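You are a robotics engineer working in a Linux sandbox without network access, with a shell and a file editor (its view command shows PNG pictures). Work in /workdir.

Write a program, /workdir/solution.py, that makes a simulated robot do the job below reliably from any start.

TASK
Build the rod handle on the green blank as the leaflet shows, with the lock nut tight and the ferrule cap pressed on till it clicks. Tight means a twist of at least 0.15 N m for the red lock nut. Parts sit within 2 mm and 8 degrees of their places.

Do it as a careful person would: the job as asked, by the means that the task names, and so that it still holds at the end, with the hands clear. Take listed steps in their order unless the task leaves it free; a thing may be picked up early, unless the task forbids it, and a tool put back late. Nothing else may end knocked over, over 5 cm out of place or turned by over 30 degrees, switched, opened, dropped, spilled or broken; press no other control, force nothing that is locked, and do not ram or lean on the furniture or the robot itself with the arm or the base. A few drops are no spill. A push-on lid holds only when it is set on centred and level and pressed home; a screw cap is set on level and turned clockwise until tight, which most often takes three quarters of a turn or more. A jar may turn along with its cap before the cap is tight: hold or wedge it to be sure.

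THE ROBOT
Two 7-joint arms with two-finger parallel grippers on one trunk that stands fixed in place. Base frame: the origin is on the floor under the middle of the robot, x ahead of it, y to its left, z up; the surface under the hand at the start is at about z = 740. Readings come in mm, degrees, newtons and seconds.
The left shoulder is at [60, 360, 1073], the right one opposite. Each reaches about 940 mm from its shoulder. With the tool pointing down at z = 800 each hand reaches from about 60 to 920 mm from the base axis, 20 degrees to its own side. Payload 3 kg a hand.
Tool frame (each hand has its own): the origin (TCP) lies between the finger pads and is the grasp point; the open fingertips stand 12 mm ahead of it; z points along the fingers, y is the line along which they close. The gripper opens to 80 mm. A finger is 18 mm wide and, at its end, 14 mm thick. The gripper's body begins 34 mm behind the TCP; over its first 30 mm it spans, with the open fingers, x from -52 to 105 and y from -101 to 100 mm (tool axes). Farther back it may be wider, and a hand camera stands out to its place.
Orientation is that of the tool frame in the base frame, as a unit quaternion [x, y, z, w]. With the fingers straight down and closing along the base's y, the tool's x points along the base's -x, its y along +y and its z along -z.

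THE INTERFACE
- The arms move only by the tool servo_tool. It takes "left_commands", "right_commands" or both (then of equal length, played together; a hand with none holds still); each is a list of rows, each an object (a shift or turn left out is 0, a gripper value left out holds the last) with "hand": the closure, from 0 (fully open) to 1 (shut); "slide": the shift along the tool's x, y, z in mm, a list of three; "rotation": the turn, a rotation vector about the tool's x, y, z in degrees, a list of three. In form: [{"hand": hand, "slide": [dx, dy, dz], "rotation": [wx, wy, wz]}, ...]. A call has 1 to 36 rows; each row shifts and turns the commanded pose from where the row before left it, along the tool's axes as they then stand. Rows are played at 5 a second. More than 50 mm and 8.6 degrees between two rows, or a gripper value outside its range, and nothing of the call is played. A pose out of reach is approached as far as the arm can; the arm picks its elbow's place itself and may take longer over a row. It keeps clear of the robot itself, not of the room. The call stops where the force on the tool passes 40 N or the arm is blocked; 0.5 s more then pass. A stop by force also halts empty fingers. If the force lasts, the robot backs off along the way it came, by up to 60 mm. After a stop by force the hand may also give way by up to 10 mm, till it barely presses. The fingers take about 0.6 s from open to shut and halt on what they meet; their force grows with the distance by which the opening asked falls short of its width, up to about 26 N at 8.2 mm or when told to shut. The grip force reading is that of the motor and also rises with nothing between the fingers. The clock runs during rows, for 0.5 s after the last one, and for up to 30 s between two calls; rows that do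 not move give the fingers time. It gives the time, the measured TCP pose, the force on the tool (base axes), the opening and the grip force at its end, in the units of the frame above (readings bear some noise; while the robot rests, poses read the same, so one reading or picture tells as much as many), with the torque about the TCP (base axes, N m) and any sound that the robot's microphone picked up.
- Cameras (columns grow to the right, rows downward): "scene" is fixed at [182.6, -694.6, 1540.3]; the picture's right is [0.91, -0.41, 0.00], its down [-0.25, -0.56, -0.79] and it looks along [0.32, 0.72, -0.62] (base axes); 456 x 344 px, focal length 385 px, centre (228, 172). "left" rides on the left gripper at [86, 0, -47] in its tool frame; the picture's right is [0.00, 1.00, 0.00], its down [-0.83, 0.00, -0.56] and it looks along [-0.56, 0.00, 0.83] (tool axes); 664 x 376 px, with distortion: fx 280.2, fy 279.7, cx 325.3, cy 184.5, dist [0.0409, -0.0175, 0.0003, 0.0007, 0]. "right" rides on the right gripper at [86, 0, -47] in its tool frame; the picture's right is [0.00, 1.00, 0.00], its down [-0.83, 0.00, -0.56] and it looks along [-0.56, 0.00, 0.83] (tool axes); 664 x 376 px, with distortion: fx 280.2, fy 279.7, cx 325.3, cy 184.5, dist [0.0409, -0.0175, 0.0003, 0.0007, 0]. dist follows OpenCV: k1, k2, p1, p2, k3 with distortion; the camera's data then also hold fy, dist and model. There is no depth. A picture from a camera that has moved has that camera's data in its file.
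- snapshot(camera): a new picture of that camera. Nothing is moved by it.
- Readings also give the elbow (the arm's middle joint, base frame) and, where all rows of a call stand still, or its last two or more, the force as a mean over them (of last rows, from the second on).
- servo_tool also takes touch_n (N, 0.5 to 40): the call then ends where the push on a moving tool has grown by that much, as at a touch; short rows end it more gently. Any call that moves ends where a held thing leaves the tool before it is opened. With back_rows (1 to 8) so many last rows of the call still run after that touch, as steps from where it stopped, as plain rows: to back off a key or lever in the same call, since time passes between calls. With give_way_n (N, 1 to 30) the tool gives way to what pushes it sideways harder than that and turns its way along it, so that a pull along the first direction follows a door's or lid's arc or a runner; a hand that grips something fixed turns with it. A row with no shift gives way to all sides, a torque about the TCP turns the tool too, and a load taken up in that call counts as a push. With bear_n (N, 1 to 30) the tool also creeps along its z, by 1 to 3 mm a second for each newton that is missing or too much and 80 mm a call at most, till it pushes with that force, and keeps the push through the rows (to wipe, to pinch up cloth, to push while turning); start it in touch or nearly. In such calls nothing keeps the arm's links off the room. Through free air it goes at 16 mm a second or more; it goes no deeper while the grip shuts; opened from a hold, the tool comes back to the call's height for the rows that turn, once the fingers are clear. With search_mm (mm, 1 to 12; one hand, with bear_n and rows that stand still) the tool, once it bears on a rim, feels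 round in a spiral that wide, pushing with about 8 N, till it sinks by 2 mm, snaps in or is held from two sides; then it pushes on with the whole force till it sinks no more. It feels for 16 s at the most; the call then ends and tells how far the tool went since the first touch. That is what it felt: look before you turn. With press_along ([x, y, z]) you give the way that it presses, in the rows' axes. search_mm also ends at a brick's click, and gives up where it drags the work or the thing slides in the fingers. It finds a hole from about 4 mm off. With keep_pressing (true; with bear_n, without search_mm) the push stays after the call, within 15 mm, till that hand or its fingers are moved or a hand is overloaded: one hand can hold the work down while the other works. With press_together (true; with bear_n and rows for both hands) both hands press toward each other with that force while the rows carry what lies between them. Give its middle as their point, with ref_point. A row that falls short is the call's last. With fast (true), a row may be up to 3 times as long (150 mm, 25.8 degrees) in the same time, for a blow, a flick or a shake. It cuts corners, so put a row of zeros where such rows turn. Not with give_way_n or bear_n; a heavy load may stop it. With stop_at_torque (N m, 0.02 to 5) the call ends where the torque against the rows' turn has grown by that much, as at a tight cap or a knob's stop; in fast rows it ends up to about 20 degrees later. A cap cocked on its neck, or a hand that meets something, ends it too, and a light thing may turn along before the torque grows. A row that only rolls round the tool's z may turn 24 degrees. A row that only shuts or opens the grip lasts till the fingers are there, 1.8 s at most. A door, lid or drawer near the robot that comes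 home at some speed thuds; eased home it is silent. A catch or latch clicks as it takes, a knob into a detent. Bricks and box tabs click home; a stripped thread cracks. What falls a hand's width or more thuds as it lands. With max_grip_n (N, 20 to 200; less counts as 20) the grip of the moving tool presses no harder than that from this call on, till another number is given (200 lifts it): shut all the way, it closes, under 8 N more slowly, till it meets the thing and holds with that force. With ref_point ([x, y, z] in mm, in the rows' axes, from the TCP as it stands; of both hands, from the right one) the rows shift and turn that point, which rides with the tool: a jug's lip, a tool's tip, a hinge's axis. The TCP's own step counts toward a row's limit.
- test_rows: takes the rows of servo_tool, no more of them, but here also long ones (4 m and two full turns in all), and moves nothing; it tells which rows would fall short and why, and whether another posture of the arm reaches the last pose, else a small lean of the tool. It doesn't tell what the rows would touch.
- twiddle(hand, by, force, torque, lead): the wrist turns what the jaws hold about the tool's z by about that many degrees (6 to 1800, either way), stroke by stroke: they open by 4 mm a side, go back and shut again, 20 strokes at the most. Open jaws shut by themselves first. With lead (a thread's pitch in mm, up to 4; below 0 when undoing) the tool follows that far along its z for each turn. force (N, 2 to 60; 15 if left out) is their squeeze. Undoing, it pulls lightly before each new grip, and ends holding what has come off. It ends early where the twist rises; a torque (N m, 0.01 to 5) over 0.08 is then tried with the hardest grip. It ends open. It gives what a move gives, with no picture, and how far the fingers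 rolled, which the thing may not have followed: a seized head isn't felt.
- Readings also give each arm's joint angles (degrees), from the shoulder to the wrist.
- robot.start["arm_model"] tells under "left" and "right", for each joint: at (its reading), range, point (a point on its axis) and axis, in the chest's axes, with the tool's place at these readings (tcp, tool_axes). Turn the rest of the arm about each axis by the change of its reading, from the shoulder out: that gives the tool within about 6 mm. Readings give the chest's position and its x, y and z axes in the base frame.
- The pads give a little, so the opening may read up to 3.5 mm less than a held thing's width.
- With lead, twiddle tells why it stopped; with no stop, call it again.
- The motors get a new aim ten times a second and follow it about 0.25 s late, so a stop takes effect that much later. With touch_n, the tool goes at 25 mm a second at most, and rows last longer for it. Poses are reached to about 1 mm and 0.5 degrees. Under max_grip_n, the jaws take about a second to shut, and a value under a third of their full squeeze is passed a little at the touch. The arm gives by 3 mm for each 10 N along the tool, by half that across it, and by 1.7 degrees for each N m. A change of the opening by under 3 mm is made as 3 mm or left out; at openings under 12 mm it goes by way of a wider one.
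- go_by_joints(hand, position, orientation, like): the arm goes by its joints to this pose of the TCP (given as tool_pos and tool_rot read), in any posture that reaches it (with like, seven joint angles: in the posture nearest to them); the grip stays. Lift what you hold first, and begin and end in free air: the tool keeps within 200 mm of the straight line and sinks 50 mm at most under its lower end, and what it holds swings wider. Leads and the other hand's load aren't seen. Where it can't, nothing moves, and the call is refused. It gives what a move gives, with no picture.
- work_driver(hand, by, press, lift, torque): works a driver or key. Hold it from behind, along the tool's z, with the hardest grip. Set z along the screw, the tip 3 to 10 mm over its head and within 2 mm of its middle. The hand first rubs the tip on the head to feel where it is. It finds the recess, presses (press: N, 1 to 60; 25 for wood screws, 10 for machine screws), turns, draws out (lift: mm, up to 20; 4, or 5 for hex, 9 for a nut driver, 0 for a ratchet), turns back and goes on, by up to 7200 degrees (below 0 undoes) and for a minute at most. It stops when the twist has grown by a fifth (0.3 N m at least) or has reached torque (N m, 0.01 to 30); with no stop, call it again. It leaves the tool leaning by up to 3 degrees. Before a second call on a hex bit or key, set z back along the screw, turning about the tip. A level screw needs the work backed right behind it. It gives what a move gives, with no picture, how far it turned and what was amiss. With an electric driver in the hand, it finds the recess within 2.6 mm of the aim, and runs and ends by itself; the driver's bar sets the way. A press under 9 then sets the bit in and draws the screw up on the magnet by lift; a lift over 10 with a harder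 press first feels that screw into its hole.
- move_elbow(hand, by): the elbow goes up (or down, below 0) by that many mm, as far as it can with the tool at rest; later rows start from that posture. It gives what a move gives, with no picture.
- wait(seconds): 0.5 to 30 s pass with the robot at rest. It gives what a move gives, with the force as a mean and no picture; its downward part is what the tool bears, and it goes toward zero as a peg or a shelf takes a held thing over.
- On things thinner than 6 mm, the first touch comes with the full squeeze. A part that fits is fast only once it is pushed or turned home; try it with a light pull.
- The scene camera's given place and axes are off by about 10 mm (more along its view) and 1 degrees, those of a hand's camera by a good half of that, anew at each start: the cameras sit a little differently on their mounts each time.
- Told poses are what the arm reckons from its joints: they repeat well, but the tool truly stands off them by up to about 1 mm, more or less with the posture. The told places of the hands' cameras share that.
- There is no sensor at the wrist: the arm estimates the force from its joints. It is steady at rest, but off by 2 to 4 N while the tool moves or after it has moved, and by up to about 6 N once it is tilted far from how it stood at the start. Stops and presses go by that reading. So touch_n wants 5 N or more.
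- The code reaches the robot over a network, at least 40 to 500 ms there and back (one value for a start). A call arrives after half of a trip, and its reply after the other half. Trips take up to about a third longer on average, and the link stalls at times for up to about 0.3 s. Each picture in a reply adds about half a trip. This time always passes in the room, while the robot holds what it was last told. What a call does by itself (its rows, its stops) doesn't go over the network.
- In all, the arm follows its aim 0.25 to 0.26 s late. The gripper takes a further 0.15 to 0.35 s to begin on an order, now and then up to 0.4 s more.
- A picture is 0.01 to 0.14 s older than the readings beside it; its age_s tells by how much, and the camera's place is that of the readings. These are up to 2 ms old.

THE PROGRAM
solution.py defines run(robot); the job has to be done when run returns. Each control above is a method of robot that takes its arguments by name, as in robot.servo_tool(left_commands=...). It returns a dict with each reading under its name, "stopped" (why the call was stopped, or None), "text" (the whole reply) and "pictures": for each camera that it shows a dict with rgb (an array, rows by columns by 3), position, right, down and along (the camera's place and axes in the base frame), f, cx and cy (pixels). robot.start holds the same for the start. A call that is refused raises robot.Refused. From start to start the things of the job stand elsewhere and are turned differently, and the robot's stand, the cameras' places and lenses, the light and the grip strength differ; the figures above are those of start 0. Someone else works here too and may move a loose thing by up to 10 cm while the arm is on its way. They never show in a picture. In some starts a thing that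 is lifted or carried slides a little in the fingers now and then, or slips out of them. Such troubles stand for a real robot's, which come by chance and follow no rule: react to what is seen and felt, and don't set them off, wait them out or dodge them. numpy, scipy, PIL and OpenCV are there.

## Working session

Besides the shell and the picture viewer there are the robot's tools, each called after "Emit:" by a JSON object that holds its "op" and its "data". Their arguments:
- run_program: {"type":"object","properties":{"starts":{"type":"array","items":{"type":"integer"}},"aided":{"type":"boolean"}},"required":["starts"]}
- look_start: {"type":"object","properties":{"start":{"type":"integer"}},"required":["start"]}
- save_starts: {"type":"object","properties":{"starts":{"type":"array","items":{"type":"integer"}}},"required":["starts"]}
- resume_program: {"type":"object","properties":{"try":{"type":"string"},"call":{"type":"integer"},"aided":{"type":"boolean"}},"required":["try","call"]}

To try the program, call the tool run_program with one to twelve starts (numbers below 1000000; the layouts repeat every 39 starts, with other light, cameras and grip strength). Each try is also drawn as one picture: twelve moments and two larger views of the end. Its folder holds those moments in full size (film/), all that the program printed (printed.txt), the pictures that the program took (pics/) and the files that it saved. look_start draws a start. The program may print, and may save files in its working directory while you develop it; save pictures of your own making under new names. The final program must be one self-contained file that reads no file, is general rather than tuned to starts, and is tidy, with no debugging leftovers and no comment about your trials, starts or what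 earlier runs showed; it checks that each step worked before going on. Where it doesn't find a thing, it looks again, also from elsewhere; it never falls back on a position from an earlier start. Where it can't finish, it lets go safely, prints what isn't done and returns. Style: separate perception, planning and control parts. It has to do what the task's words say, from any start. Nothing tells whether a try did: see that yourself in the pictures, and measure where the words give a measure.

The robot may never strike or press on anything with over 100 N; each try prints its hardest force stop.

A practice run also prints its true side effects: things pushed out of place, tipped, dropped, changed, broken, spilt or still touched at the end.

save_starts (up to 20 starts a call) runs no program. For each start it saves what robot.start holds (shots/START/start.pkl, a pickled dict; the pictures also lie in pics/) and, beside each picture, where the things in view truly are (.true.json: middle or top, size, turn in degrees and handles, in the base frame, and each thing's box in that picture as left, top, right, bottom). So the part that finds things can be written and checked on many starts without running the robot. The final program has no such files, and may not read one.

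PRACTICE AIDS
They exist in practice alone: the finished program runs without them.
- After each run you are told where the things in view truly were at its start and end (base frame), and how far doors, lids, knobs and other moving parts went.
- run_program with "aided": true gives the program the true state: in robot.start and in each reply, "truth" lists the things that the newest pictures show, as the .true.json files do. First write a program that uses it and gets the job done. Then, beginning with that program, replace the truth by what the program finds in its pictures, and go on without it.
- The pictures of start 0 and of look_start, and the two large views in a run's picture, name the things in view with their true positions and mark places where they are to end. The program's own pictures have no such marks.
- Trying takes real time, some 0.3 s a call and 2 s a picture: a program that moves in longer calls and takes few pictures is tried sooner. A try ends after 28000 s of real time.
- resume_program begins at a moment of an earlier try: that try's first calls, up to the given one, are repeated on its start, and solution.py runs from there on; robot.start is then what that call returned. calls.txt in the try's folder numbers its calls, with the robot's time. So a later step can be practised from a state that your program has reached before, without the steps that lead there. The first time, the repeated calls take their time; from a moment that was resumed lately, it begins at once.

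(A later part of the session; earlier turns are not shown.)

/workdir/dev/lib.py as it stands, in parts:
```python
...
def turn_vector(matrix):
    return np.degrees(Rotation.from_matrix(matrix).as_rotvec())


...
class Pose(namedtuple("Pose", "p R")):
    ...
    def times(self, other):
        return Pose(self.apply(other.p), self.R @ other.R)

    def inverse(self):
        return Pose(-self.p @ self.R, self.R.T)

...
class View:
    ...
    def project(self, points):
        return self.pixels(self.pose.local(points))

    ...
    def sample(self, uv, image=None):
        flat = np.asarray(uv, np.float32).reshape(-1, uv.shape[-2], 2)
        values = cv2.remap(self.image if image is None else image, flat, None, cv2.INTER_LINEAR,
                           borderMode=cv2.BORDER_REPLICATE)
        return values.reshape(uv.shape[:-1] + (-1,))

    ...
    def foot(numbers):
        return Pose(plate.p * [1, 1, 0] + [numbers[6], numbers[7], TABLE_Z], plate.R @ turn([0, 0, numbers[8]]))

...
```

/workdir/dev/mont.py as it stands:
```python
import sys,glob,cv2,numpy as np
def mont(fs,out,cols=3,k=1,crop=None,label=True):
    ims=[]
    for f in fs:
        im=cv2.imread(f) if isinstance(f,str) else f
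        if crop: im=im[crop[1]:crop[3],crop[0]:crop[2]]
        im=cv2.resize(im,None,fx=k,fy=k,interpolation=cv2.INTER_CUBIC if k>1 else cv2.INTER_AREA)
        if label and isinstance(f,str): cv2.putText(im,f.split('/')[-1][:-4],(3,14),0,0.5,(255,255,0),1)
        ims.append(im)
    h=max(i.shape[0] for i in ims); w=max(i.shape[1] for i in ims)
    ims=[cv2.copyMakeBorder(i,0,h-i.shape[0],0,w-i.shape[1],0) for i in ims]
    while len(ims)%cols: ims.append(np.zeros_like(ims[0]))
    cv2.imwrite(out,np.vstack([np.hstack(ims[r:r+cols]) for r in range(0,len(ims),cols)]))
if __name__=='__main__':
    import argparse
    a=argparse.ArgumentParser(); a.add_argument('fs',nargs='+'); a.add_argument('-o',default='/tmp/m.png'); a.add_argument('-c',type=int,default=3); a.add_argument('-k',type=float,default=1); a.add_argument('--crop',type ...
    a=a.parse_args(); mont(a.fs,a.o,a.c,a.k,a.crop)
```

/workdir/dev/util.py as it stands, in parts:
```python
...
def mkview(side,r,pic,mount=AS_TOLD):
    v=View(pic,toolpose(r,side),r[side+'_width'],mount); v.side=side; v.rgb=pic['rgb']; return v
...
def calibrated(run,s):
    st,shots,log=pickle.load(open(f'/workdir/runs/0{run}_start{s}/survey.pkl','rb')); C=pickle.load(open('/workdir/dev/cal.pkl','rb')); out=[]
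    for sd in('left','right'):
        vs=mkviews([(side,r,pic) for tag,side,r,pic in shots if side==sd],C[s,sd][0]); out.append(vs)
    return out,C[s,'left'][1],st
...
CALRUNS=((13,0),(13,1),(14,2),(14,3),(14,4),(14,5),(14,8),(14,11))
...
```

```bash
cd /workdir; cat src/h_chain.py src/m_arm.py dev/util.py dev/main_collect.py dev/build.py dev/py
```

```text
# ======================================================================================
# Planning: the arms' reach and bulk
# ======================================================================================

Posture = namedtuple("Posture", "points axes p R")


class Chain:
    """An arm's kinematics, for many postures at once."""

    def __init__(self, model, chest):
        self.home = np.array(model["at"], float)
        self.range = np.array(model["range"], float)
        self.points = chest.apply(model["point"])
        self.axes = unit(np.array(model["axis"], float) @ chest.R.T)
        self.tool = chest.times(Pose(np.array(model["tcp"], float), np.array(model["tool_axes"], float).T))
        self.shoulder = self.points[1]
        self.skew = np.array([np.cross(np.eye(3), axis) for axis in self.axes])

    def bearing(self, place):
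        return np.degrees(np.arctan2(place[1] - self.shoulder[1], place[0] - self.shoulder[0]))

    def forward(self, joints):
        angle = np.radians(joints - self.home)[:, :, None, None]
        turns = np.eye(3) + np.sin(angle) * self.skew + (1 - np.cos(angle)) * (self.skew @ self.skew)
        R, shift = np.broadcast_to(np.eye(3), (len(joints), 3, 3)), 0.0
        points, axes = np.empty((2, len(joints), 7, 3))
        for i in range(7):
            points[:, i], axes[:, i] = R @ self.points[i] + shift, R @ self.axes[i]
            R = R @ turns[:, i]
            shift = points[:, i] - R @ self.points[i]
        return Posture(points, axes, R @ self.tool.p + shift, R @ self.tool.R)

    def follow(self, joints, p, R, rounds=4, swivel=None):
        """The least change of the joints that brings the tool to the poses, and by how many mm it misses.

        With a swivel, the third joint is drawn toward that angle as far as the pose leaves it free.
        """
        lever = 300.0
        for remaining in range(rounds, -1, -1):
            now = self.forward(joints)
            miss = np.concatenate([(p - now.p) / lever, np.cross(now.R, R, axis=-2).sum(axis=-1) / 2], axis=1)
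            if not remaining:
                return joints, lever * np.linalg.norm(miss, axis=1)
            rates = np.concatenate([np.cross(now.axes, now.p[:, None] - now.points) / lever, now.axes], axis=2)
            wish = np.zeros_like(joints)
            if swivel is not None and remaining > 2:
                wish[:, 2] = np.clip(np.radians(swivel - joints[:, 2]), -0.3, 0.3)
            normal = rates.transpose(0, 2, 1) @ rates + 1e-3 * np.eye(6)
            wanted = miss - (wish[:, None] @ rates)[:, 0]
            step = wish + (rates @ np.linalg.solve(normal, wanted[..., None]))[..., 0]
            joints = joints + np.degrees(step / np.maximum(1, np.abs(step).max(axis=1, keepdims=True) / 0.35))

    def slack(self, joints):
        """How many degrees the joints keep from their ends and from a fully stretched elbow."""
        ends = np.minimum(joints - self.range[:, 0], self.range[:, 1] - joints).min(axis=1)
        return np.minimum(ends, joints[:, 3] - 34)
# ======================================================================================
# Control: one arm
# ======================================================================================

FULL_OPENING = 80.0
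ROWS_PER_CALL = 36


class Arm:
    """One arm: its newest readings, the pose it was last told, its camera and its moves."""

    def __init__(self, robot, side):
        self.robot, self.side = robot, side
        start = robot.start
        chest = Pose(np.array(start["chest position"], float), np.array(start["chest axes"], float).T)
        self.chain = Chain(start["arm_model"][side], chest)
        self.mount = AS_TOLD
        self.read(start)
        self.aim = self.pose

    def read(self, reply):
        def value(name):
            return np.array(reply[f"{self.side}_{name}"], float)

        self.pose = Pose(value("tool_pos"), Rotation.from_quat(value("tool_rot")).as_matrix())
        self.joints, self.force, self.torque = value("joint angles"), value("ft_force"), value("torque")
        self.width = float(value("width"))

    def look(self):
        picture = self.robot.snapshot(camera=self.side)["pictures"][self.side]
        return View(picture, self.pose, self.width, self.mount)

    def steps(self, goals, step, angle):
        """The poses, one for each row, on the straight ways from the aim through the goals."""
        poses, last = [], self.aim
        for goal in goals:
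            shift, turned = last.distance(goal)
            count = max(1, int(np.ceil(max(shift / step, turned / angle))))
            poses += [last.toward(goal, (i + 1) / count) for i in range(count)]
            last = goal
        return poses

    def rows(self, poses, opening=None):
        rows = []
        for last, pose in zip([self.aim] + poses, poses):
            rows.append({"slide": last.local(pose.p).tolist(), "rotation": turn_vector(last.R.T @ pose.R).tolist()})
            if opening is not None:
                rows[-1]["hand"] = float(np.clip(1 - opening / FULL_OPENING, 0, 1))
        return rows

    def arrive(self, reply, goal, free):
        """Takes in a reply and says whether the rows were played to their end."""
        self.read(reply)
        shift, turned = self.pose.distance(goal)
        done = not reply["stopped"] and shift < (4 if free else 15) and turned < 3
        if not done:
            self.aim = self.pose
        else:
            self.aim = goal.toward(self.pose, 0.4) if free else goal
        return done

    def move(self, *goals, opening=None, step=45.0, angle=8.0, free=True, **stops):
        """Goes straight through the goals; free tells that the tool touches nothing at the end."""
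        poses = self.steps(goals, step, angle)
        for first in range(0, len(poses), ROWS_PER_CALL):
            some = poses[first:first + ROWS_PER_CALL]
            self.reply = self.robot.servo_tool(**{f"{self.side}_commands": self.rows(some, opening)}, **stops)
            if not self.arrive(self.reply, some[-1], free):
                return False
        return True

    def settle(self, goal, within=0.3):
        """Takes out what is left between the measured pose and the goal."""
        for _ in range(3):
            shift, turned = self.pose.distance(goal)
            if shift < within and turned < 0.4:
                return
            self.move(Pose(self.aim.p + goal.p - self.pose.p, goal.R @ self.pose.R.T @ self.aim.R))

    def go_by_joints(self, goal, like):
        try:
            self.reply = self.robot.go_by_joints(hand=self.side, position=goal.p.tolist(), like=list(map(float, like)),
                                                 orientation=Rotation.from_matrix(goal.R).as_quat().tolist())
        except self.robot.Refused:
            return False
        return self.arrive(self.reply, goal, True)


def move_together(arms, goals, opening=None):
    """Takes both arms straight to their goals in the same rows."""
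    count = max(len(arm.steps([goal], 45.0, 8.0)) for arm, goal in zip(arms, goals))
    commands = {f"{arm.side}_commands": arm.rows([arm.aim.toward(goal, (i + 1) / count) for i in range(count)], opening)
                for arm, goal in zip(arms, goals)}
    reply = arms[0].robot.servo_tool(**commands)
    return all([arm.arrive(reply, goal, True) for arm, goal in zip(arms, goals)])
import sys,pickle,glob,json,time
sys.path.insert(0,'/workdir/dev')
from lib import *
from mont import mont
np.set_printoptions(precision=2,suppress=True,linewidth=200)
def toolpose(r,side): return Pose(np.array(r[side+'_tool_pos'],float),Rotation.from_quat(r[side+'_tool_rot']).as_matrix())
def mkview(side,r,pic,mount=AS_TOLD):
    v=View(pic,toolpose(r,side),r[side+'_width'],mount); v.side=side; v.rgb=pic['rgb']; return v
def truth(start):
    d={}
    T=json.load(open(f'/workdir/shots/{start%39}/pics/000_scene.true.json'))['things']
    return T
def draw(view,items,k=3,pad=15,box=None):
    """items: (shape,pose,colour)"""
    P=[view.project(pose.apply(seen_outline(view,sh,pose)[0])) for sh,pose,c in items]
    allp=np.vstack(P)
    if box is None:
        if len(allp)==0: return np.zeros((10,10,3),np.uint8)
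        x0,y0=np.maximum(allp.min(0)-pad,0).astype(int); x1,y1=np.minimum(allp.max(0)+pad,view.size).astype(int)
    else: x0,y0,x1,y1=box
    im=cv2.resize(np.ascontiguousarray(view.rgb[y0:y1,x0:x1,::-1]),None,fx=k,fy=k,interpolation=cv2.INTER_CUBIC)
    for p,(sh,pose,c) in zip(P,items):
        for u in p: cv2.circle(im,tuple(np.round(((u-[x0,y0]+0.5)*k-0.5)*16).astype(int)),12,c,-1,cv2.LINE_AA,4)
    return im
def mkviews(items,mount=AS_TOLD):
    """items: (side,reply,pic) of one side; uses a constant camera-in-tool"""
    vs=[mkview(*i,mount) for i in items]
    L=[v.tool.inverse().times(v.told) for v in vs]
    C=Pose(np.mean([l.p for l in L],0),Rotation.from_matrix([l.R for l in L]).mean().as_matrix())
    for v in vs: v.tool=v.told.times(C.inverse())
    return vs
NAMES={'rubber butt ring':'butt','pale cork ring':'pale','dark cork ring':'dark','gold trim ring':'trim','reel seat':'seat','sliding hood':'hood','tapered fore grip':'grip','winding check':'check','red lock nut':'nut','yellow ferrule cap':'cap'}
def calibrated(run,s):
    st,shots,log=pickle.load(open(f'/workdir/runs/0{run}_start{s}/survey.pkl','rb')); C=pickle.load(open('/workdir/dev/cal.pkl','rb')); out=[]
    for sd in('left','right'):
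        vs=mkviews([(side,r,pic) for tag,side,r,pic in shots if side==sd],C[s,sd][0]); out.append(vs)
    return out,C[s,'left'][1],st
def true_parts(s):
    T={}
    for cam in('scene','left','right'):
        for t in json.load(open(f'/workdir/shots/{s%39}/pics/000_{cam}.true.json'))['things']:
            if t['name'] in NAMES: T[tuple(t['centre'])]=NAMES[t['name']]
    return [(k,np.array(c[:2])) for c,k in T.items()]
CALRUNS=((13,0),(13,1),(14,2),(14,3),(14,4),(14,5),(14,8),(14,11))
KN=dict(zip('butt pale dark trim seat hood nut grip check cap'.split(),KINDS)); NK={v.name:k for k,v in KN.items()}
def report(parts,T,tag=''):
    ok=[];bad=[];left=list(T)
    for p in parts:
        m=[t for t in left if t[0]==NK[p.kind.name] and np.linalg.norm(t[1]-p.pose.p[:2])<7]
        if m: left=[t for t in left if t is not m[0]]; ok.append((round(p.score,2),m[0][0],round(float(np.linalg.norm(m[0][1]-p.pose.p[:2])),1)))
        else: bad.append((round(p.score,2),NK[p.kind.name],*map(int,p.pose.p[:2])))
    print(tag,'low',sorted(ok)[:3],'maxerr',max([o[2] for o in ok]+[0]),'false',bad[:4],'MISSED' if left else '',left or '')
def run(robot):
    import pickle
    log=[]; shots=[]
    class Spy:
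        start=robot.start; Refused=robot.Refused
        def __getattr__(s,n):
            def f(**k):
                r=getattr(robot,n)(**k)
                if n=='snapshot': s.pic=r['pictures'][k['camera']]
                else: log.append((n,k,{a:b for a,b in r.items() if a not in('pictures','truth')}))
                return r
            return f
    spy=Spy(); arms=[Arm(spy,'left'),Arm(spy,'right')]
    def look(a,tag):
        v=a.look(); shots.append((tag,a.side,log[-1][2],spy.pic)); return v
    views=[]
    for x,o in ((470,80),(720,20)):
        move_together(arms,[Pose(np.array([x,y,1075.]),tool_axes(0,22)) for y in (190,-190)],o)
        views+=[look(a,'survey') for a in arms]
    plate,sc=max((find_plate(v) for v in views),key=lambda r:r[1])
    park=[Pose(np.array([420,y,1130.]),tool_axes(0)) for y in (430,-430)]
    move_together(arms,park,80)
    for a,pk in zip(arms,park):
        tip=plate.p+[0,0,0]; tip[2]=1050; b=a.chain.bearing(tip)
        d=np.linalg.norm(tip[:2]-a.chain.shoulder[:2]); back=max(0,d-770)
        p=tip-back*np.array([np.cos(np.radians(b)),np.sin(np.radians(b)),0])
        s=1 if a.side=='left' else -1
        for i,dy in enumerate((-70,0,70)):
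            g=Pose(p+UP*(0 if dy else 0),tool_axes(b+dy))
            ok=a.move(*([g.shifted(40*UP)] if i==0 else []),g)
            if not ok: print(a.side,dy,'short',a.reply['stopped'],a.pose.p,g.p)
            look(a,'cal')
        u=np.array([np.cos(np.radians(b)),np.sin(np.radians(b)),0])
        for gg,o in ((Pose(p+100*UP-70*u,tool_axes(b)),50),(Pose(p-110*u,tool_axes(b,25)),30),(Pose(p+10*UP-20*u,tool_axes(b,-25)@turn([0,0,-80])),15),(Pose(p-20*UP-20*u,tool_axes(b,-8)),32)):
            if not a.move(gg,opening=o): print(a.side,'short',a.reply['stopped'],a.pose.p,gg.p)
            a.move(a.aim); look(a,'extra')
        a.move(gg.shifted(80*UP-50*u),opening=80)
        q,miss=a.chain.follow(a.chain.home[None],pk.p[None],pk.R[None],12,swivel=0)
        if not a.go_by_joints(pk,q[0]): print('refused')
    pickle.dump((robot.start,shots,log),open('survey.pkl','wb'))
import glob,sys
parts=sorted(glob.glob('/workdir/src/[a-y]_*.py'))
main=sys.argv[1:] 
txt='\n\n'.join(open(p).read().rstrip('\n')+'\n' for p in parts)
open('/workdir/dev/lib.py','w').write(txt)
if main and main[0]=='lib': sys.exit()
for m in main: txt+='\n\n'+open(m).read()
open('/workdir/solution.py','w').write(txt)
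print(len(txt.splitlines()),'lines')
#!/bin/bash
PYTHONPATH=$PYTHONPATH:/workdir/dev exec python3 "$@"
```

```bash
cd /workdir; ls runs; ls runs/015_start0 runs/015_start0/pics | head -40; cat dev/main_x.py | head -60; python3 - <<'E'
import json,glob,numpy as np
names={}
for s in range(39):
    for cam in ('scene','left','right'):
        for t in json.load(open(f'/workdir/shots/{s}/pics/000_{cam}.true.json'))['things']:
            names.setdefault(t['name'],[]).append((s,t))
for n,v in names.items(): print(n,len(set(s for s,_ in v)),v[0][1])
E
```

```text
003_start0
004_start0
005_start0
006_start0
007_start0
008_start0
009_start0
010_start0
011_start0
012_start0
012_start1
012_start2
013_start0
013_start1
014_start11
014_start2
014_start3
014_start4
014_start5
014_start8
015_start4
def run(robot):
    np.set_printoptions(precision=2,suppress=True,linewidth=200)
    a=Arm(robot,'right'); v=View(robot.start['pictures']['right'],a.pose,80); M=a.pose.inverse().times(v.told)
    for g,kw in ((Pose(np.array([600,-100,1060.]),tool_axes(30)),{}),(Pose(np.array([600,-100,1040.]),tool_axes(30)),dict(step=10)),(Pose(np.array([601,-100,1040.]),tool_axes(30)),{})):
        a.move(g,**kw); print('move',a.reply['time_s'],a.pose.p-g.p)
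        for i in range(5):
            c=[a.look().told.times(M.inverse()).p-g.p for _ in range(2)]
            r=robot.wait(seconds=0.5); a.read(r); print('  ',r['time_s'],*c,a.pose.p-g.p)
rubber butt ring 39 {'name': 'rubber butt ring', 'centre': [424.0, -51.0, 749.0], 'size': [34.0, 34.0, 18.0], 'yaw': -91.0, 'tilt': 0, 'foot_top_z': [740.0, 758.0], 'box': [208, 240, 221, 253]}
pale cork ring 39 {'name': 'pale cork ring', 'centre': [451.0, 101.0, 746.0], 'size': [32.0, 32.0, 13.0], 'yaw': 86.0, 'tilt': 0, 'foot_top_z': [740.0, 753.0], 'box': [198, 204, 209, 214]}
dark cork ring 39 {'name': 'dark cork ring', 'centre': [563.0, 177.0, 746.0], 'size': [32.0, 32.0, 13.0], 'yaw': 121.0, 'tilt': 0, 'foot_top_z': [740.0, 753.0], 'box': [223, 180, 232, 189]}
gold trim ring 39 {'name': 'gold trim ring', 'centre': [592.0, 252.0, 744.0], 'size': [30.0, 30.0, 8.0], 'yaw': 75.0, 'tilt': 0, 'foot_top_z': [740.0, 748.0], 'box': [222, 166, 231, 173]}
reel seat 39 {'name': 'reel seat', 'centre': [619.0, -104.0, 777.0], 'size': [27.0, 27.0, 74.0], 'yaw': 100.0, 'tilt': 0, 'foot_top_z': [740.0, 814.0], 'box': [282, 218, 293, 243]}
sliding hood 39 {'name': 'sliding hood', 'centre': [607.0, -332.0, 747.0], 'size': [27.0, 27.0, 13.0], 'yaw': 135.0, 'tilt': 0, 'foot_top_z': [740.0, 753.0], 'box': [327, 300, 340, 313]}
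tapered fore grip 38 {'name': 'tapered fore grip', 'centre': [708.0, 162.0, 757.0], 'size': [29.0, 29.0, 34.0], 'yaw': -8.0, 'tilt': 0, 'foot_top_z': [740.0, 774.0], 'box': [269, 167, 274, 179]}
winding check 39 {'name': 'winding check', 'centre': [463.0, -126.0, 744.0], 'size': [22.0, 22.0, 9.0], 'yaw': -70.0, 'tilt': 0, 'foot_top_z': [740.0, 749.0], 'box': [235, 259, 244, 268]}
red lock nut 39 {'name': 'red lock nut', 'centre': [354.0, -178.0, 746.0], 'size': [28.0, 28.0, 13.0], 'yaw': 3.0, 'tilt': 0, 'foot_top_z': [740.0, 753.0], 'box': [202, 287, 214, 300]}
yellow ferrule cap 39 {'name': 'yellow ferrule cap', 'centre': [567.0, -70.0, 749.0], 'size': [19.0, 19.0, 18.0], 'yaw': 73.0, 'tilt': 0, 'foot_top_z': [740.0, 758.0], 'box': [261, 231, 268, 239]}
leaflet 8 {'name': 'leaflet', 'centre': [914.0, 375.0, 873.0], 'size': [420.0, 193.0, 265.0], 'yaw': -87.0, 'tilt': 0, 'foot_top_z': [740.0, 1005.0], 'box': [0, 105, 137, 344]}ls: cannot access 'runs/015_start0': No such file or directory
ls: cannot access 'runs/015_start0/pics': No such file or directory
```

View /workdir/start0/pics/000_scene.png

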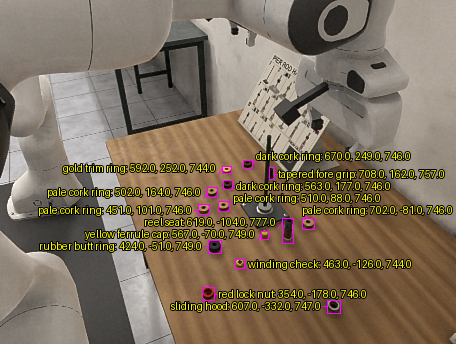

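```bash
cd /workdir; ls runs/008_start0 runs/008_start0/pics runs/008_start0/film | head -60; ls runs/014_start3/pics | head -30; python3 dev/mont.py runs/014_start3/pics/00[1-4]*.png -c 2 -k 1
```

```text
runs/008_start0:
calls.txt
film
film.png
pics
printed.txt
solution.py

runs/008_start0/film:
00_217s.png
01_229s.png
02_243s.png
03_243s.png
04_256s.png
05_271s.png
06_286s.png
07_302s.png
08_320s.png
09_320s.png
10_336s.png
11_345s.png

runs/008_start0/pics:
163_left.json
163_left.png
167_left.json
167_left.png
173_right.json
173_right.png
177_left.json
177_left.png
183_left.json
183_left.png
188_left.json
188_left.png
194_left.json
194_left.png
199_left.json
199_left.png
205_left.json
205_left.png
210_left.json
210_left.png
216_left.json
216_left.png
222_left.json
222_left.png
227_left.json
227_left.png
232_left.json
232_left.png
238_left.json
238_left.png
243_left.json
243_left.png
249_left.json
249_left.png
000_left.json
000_left.png
000_right.json
000_right.png
000_scene.json
000_scene.png
002_left.json
002_left.png
003_right.json
003_right.png
006_left.json
006_left.png
007_right.json
007_right.png
011_left.json
011_left.png
014_left.json
014_left.png
016_left.json
016_left.png
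020_left.json
020_left.png
023_left.json
023_left.png
027_left.json
027_left.png
031_left.json
031_left.png
036_right.json
036_right.png
```

View /tmp/m.png

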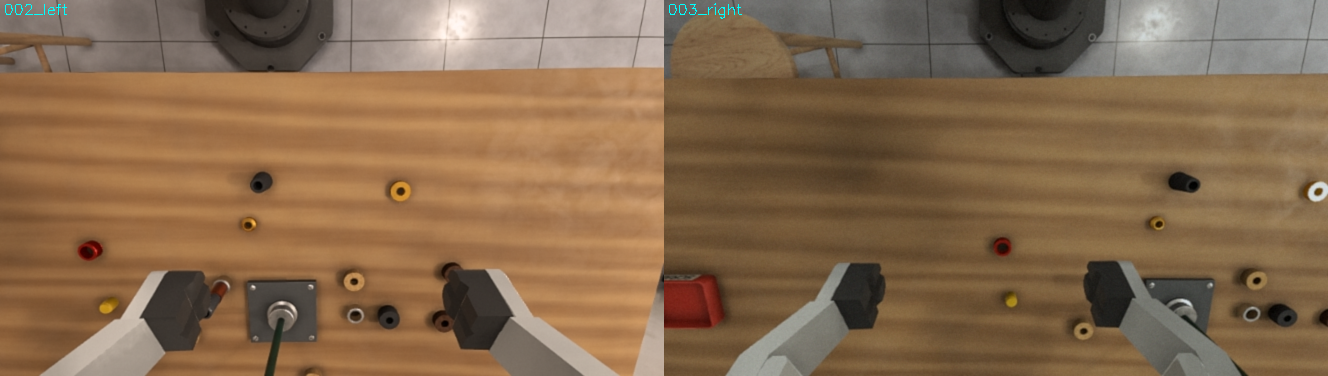

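```bash
cd /workdir; python3 dev/mont.py runs/008_start0/film/04_256s.png runs/008_start0/film/08_320s.png runs/014_start3/film/05*.png runs/014_start3/film/02*.png -c 2 -k 1; python3 -c "
import cv2; print(cv2.imread('/tmp/m.png').shape)"; grep -c . runs/008_start0/calls.txt; sed -n 133,165p runs/008_start0/calls.txt | cut -c1-200
```

```text
(800, 1280, 3)
212
133 218.1 s wait
134 219.8 s servo_tool
135 221.4 s servo_tool
136 221.4 s snapshot
137 222.4 s servo_tool
138 224.0 s servo_tool
139 228.5 s servo_tool
140 229.5 s servo_tool
141 229.5 s snapshot
142 231.1 s servo_tool
143 233.2 s servo_tool
144 235.2 s servo_tool
145 235.3 s snapshot
146 236.5 s servo_tool
147 237.6 s servo_tool
148 239.1 s servo_tool
149 242.7 s servo_tool
150 242.7 s snapshot
151 243.9 s servo_tool
152 246.0 s servo_tool
153 247.4 s servo_tool
154 251.1 s servo_tool
155 251.2 s snapshot
156 252.1 s servo_tool
157 254.4 s servo_tool
158 255.7 s servo_tool
159 259.5 s servo_tool
160 259.5 s snapshot
161 260.7 s servo_tool
162 262.9 s servo_tool
163 264.2 s servo_tool
164 267.9 s servo_tool
165 268.0 s snapshot
```

View /tmp/m.png

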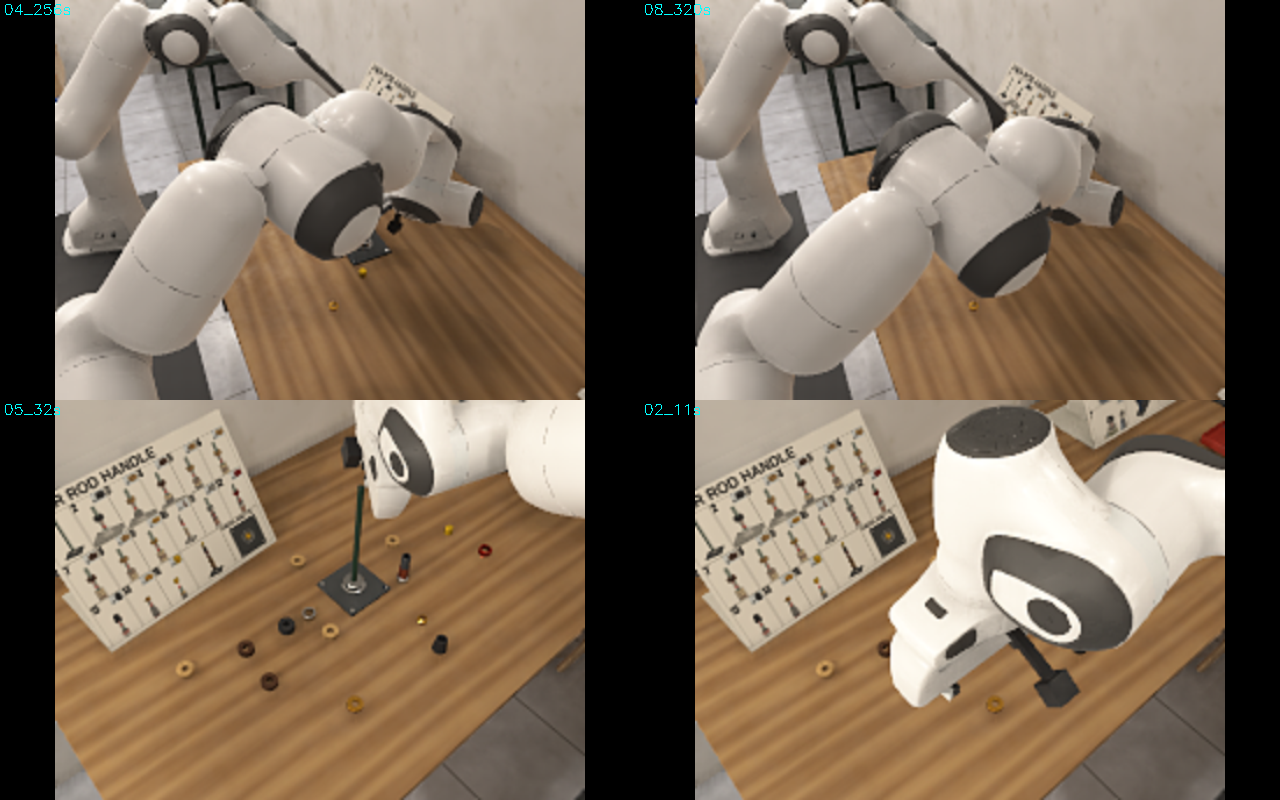

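```bash
cd /workdir
cat > /tmp/a.py <<'E'
from util import *
L=[]
for s in range(0,40,4):
    st=pickle.load(open(f'shots/{s}/start.pkl','rb'))
    for sd in('left','right'):
        v=mkview(sd,st,st['pictures'][sd]); l=v.tool.inverse().times(v.told); L.append([*l.p,*turn_vector(l.R)])
print(np.mean(L,0),np.std(L,0)); print(st.keys())
print(st['left_tool_pos'],st['left_tool_rot'],st['right_tool_pos'],st['right_tool_rot'])
ims=[]
for run,s in CALRUNS:
    (vl,vr),foot,st=calibrated(run,s); vs=vl[:2]+vr[:2]
    acc=0;n=0
    for v in vs:
        pts=np.stack(np.broadcast_arrays(np.arange(150,1250,3.)[:,None],np.arange(-900,800,3.)[None],740),-1)
        uv=v.project(pts); w=v.sample(uv,v.uncovered); acc=acc+w*v.sample(uv); n=n+w
    im=(acc/np.maximum(n,1e-3)).astype(np.uint8)[::-1,::-1,::-1].copy()
    for x in (1000,1100): cv2.line(im,(0,int((1250-x)/3)),(20,int((1250-x)/3)),(255,0,0))
    cv2.imwrite(f'/tmp/map{s:02d}.png',im); print(s,foot.p)
E
dev/py /tmp/a.py; python3 dev/mont.py /tmp/map0[0-5].png -c 3 -k 0.85
```

```text
[ 85.49   0.06 -47.8  -26.79 -26.79  87.09] [0.52 0.53 0.3  0.07 0.05 0.03]
dict_keys(['stopped', 'text', 'time_s', 'left_tool_pos', 'left_tool_rot', 'left_ft_force', 'left_torque', 'left_width', 'left_grasp_force', 'left_joint angles', 'left_elbow', 'right_tool_pos', 'right_tool_rot', 'right_ft_force', 'right_torque', 'right_width', 'right_grasp_force', 'right_joint angles', 'right_elbow', 'chest position', 'chest axes', 'pictures', 'arm_model'])
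[627.0, 13.9, 1137.0] [0.0, 1.0, 0.0, 0.0] [457.1, -395.0, 1199.4] [0.0, 1.0, 0.0, 0.0]
0 [615.5   19.67 740.  ]
1 [ 615.86 -180.12  740.  ]
2 [664.47 -29.7  740.  ]
3 [715.59 120.39 740.  ]
4 [ 665.05 -130.08  740.  ]
5 [664.49  70.89 740.  ]
8 [615.67  70.08 740.  ]
11 [ 664.04 -229.16  740.  ]
```

View /tmp/m.png

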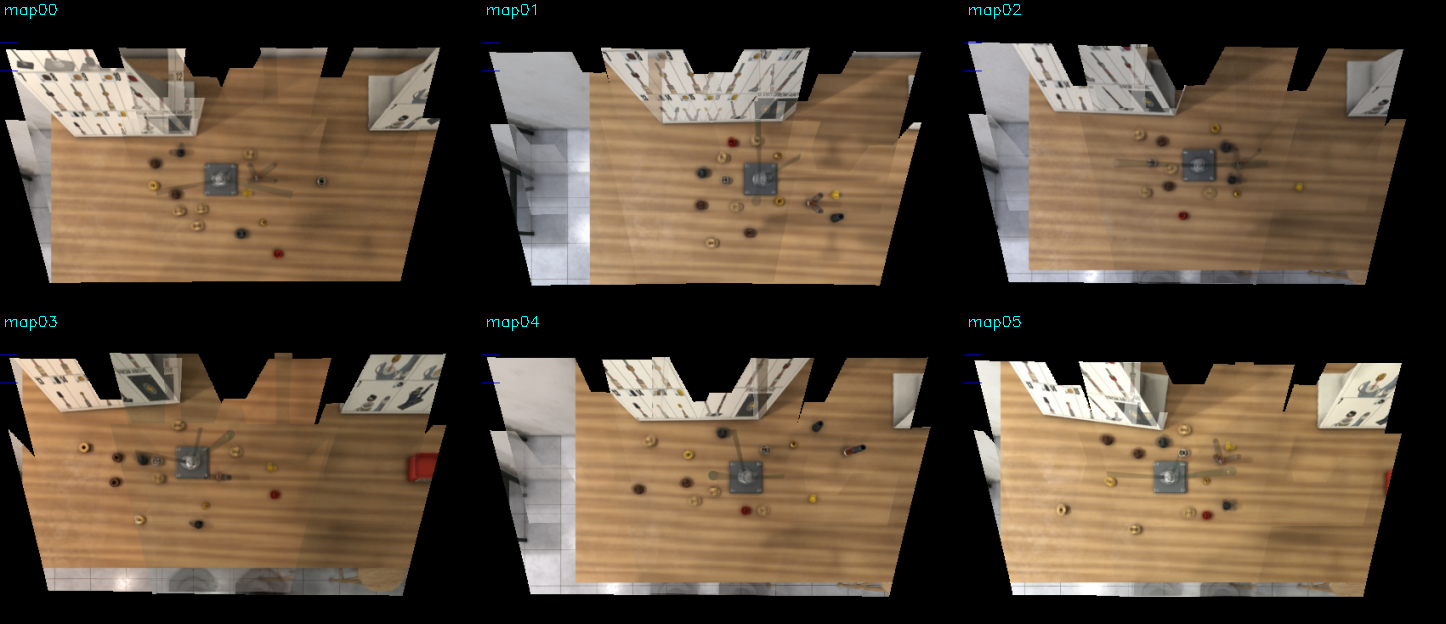

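```bash
cd /workdir; cat > /tmp/a.py <<'E'
from util import *
for run,s in CALRUNS[:5]:
    st,shots,log=pickle.load(open(f'/workdir/runs/0{run}_start{s}/survey.pkl','rb'))
    for sd in('left','right'):
        v=mkview(sd,st,st['pictures'][sd]); l=v.tool.inverse().times(v.told)
        L=[]
        for tag,side,r,pic in shots:
            if side==sd:
                v=mkview(sd,r,pic); m=v.tool.inverse().times(v.told); L.append([*m.p,*turn_vector(m.R)])
        print(s,sd,np.r_[l.p,turn_vector(l.R)],np.mean(L,0),np.std(L,0))
print(log[3][2]['text'][:900])
print([ (n,round(r['time_s'],1)) for n,k,r in log if 'time_s' in r])
E
dev/py /tmp/a.py
```

```text
0 left [ 85.5   -1.   -47.5  -26.86 -26.78  87.08] [ 85.55  -0.68 -47.71 -26.81 -26.79  87.06] [0.58 0.44 0.13 0.06 0.05 0.03]
0 right [ 85.8   -0.8  -48.3  -26.82 -26.74  87.1 ] [ 86.05  -0.72 -48.26 -26.85 -26.82  87.1 ] [0.62 0.51 0.12 0.06 0.04 0.05]
1 left [ 85.5   -0.93 -47.8  -26.75 -26.84  87.09] [ 85.45  -0.55 -47.53 -26.81 -26.86  87.1 ] [0.3  0.69 0.17 0.09 0.07 0.09]
1 right [ 85.6   -0.67 -48.27 -26.77 -26.83  87.02] [ 85.98  -0.61 -48.15 -26.77 -26.88  87.17] [0.55 0.53 0.22 0.09 0.06 0.13]
2 left [ 85.5    0.6  -47.6  -26.81 -26.78  87.17] [ 86.02   0.53 -47.44 -26.82 -26.85  87.2 ] [0.32 0.45 0.17 0.07 0.05 0.06]
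2 right [ 85.5    0.85 -47.9  -26.8  -26.85  87.26] [ 85.68   0.43 -47.83 -26.79 -26.85  87.2 ] [0.38 0.42 0.17 0.07 0.06 0.04]
3 left [ 84.8    0.47 -47.8  -26.79 -26.88  86.99] [ 85.26   0.43 -47.59 -26.87 -26.85  87.02] [0.38 0.34 0.16 0.08 0.1  0.06]
3 right [ 82.     0.4  -43.7  -26.87 -26.87  87.  ] [ 82.09  -0.1  -43.45 -26.81 -26.87  87.03] [0.29 0.45 0.23 0.07 0.04 0.07]
4 left [ 85.8   -0.9  -47.7  -26.75 -26.72  87.09] [ 85.54  -0.63 -47.39 -26.73 -26.76  87.1 ] [0.61 0.18 0.3  0.06 0.04 0.06]
4 right [ 85.6   -0.73 -48.   -26.65 -26.75  87.12] [ 86.02  -0.77 -47.97 -26.77 -26.71  87.11] [0.63 0.57 0.39 0.1  0.06 0.06]
time_s: 12.7
left_tool_pos: [663.3, -120.2, 1049.2]
left_tool_rot: [0.813, 0.583, 0.0, 0.0]
left_ft_force: [0.0, 0.4, 0.4]
left_torque: [-0.02, 0.1, -0.03]
left_width: 80.1
left_grasp_force: 0.1
left_joint angles: [34.1, 48.9, 9.0, 48.2, -6.8, 83.3, -67.8]
left_elbow: [293.9, 186.1, 1220.1]
right_tool_pos: [422.0, -430.7, 1129.4]
right_tool_rot: [0.0, 1.0, -0.001, 0.001]
right_ft_force: [1.0, 1.1, -0.3]
right_torque: [0.06, 0.39, -0.18]
right_width: 80.1
right_grasp_force: 0.1
right_joint angles: [-4.3, -34.4, -5.6, 142.8, -3.4, 71.4, -7.9]
right_elbow: [-51.2, -359.7, 1380.0]
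left joints allow a turn about the tool's z of: [150.0, -190.0]
chest position: [0.2, -0.0, 1072.9]
chest axes: [[1.0, 0.0, -0.0001], [0.0, 1.0, 0.0001], [0.0001, -0.0001, 1.0]]
[('servo_tool', 1.7), ('servo_tool', 3.9), ('servo_tool', 8.7), ('servo_tool', 12.7), ('servo_tool', 15.2), ('servo_tool', 18.5), ('servo_tool', 21.0), ('servo_tool', 21.8), ('servo_tool', 23.5), ('servo_tool', 24.3), ('servo_tool', 27.4), ('servo_tool', 28.2), ('servo_tool', 31.4), ('servo_tool', 32.2), ('servo_tool', 34.0), ('go_by_joints', 36.6), ('servo_tool', 39.9), ('servo_tool', 43.2), ('servo_tool', 45.7), ('servo_tool', 48.3), ('servo_tool', 49.1), ('servo_tool', 50.6), ('servo_tool', 51.4), ('servo_tool', 54.5), ('servo_tool', 55.4), ('servo_tool', 58.4), ('servo_tool', 59.1), ('servo_tool', 60.5), ('go_by_joints', 62.4)]
```

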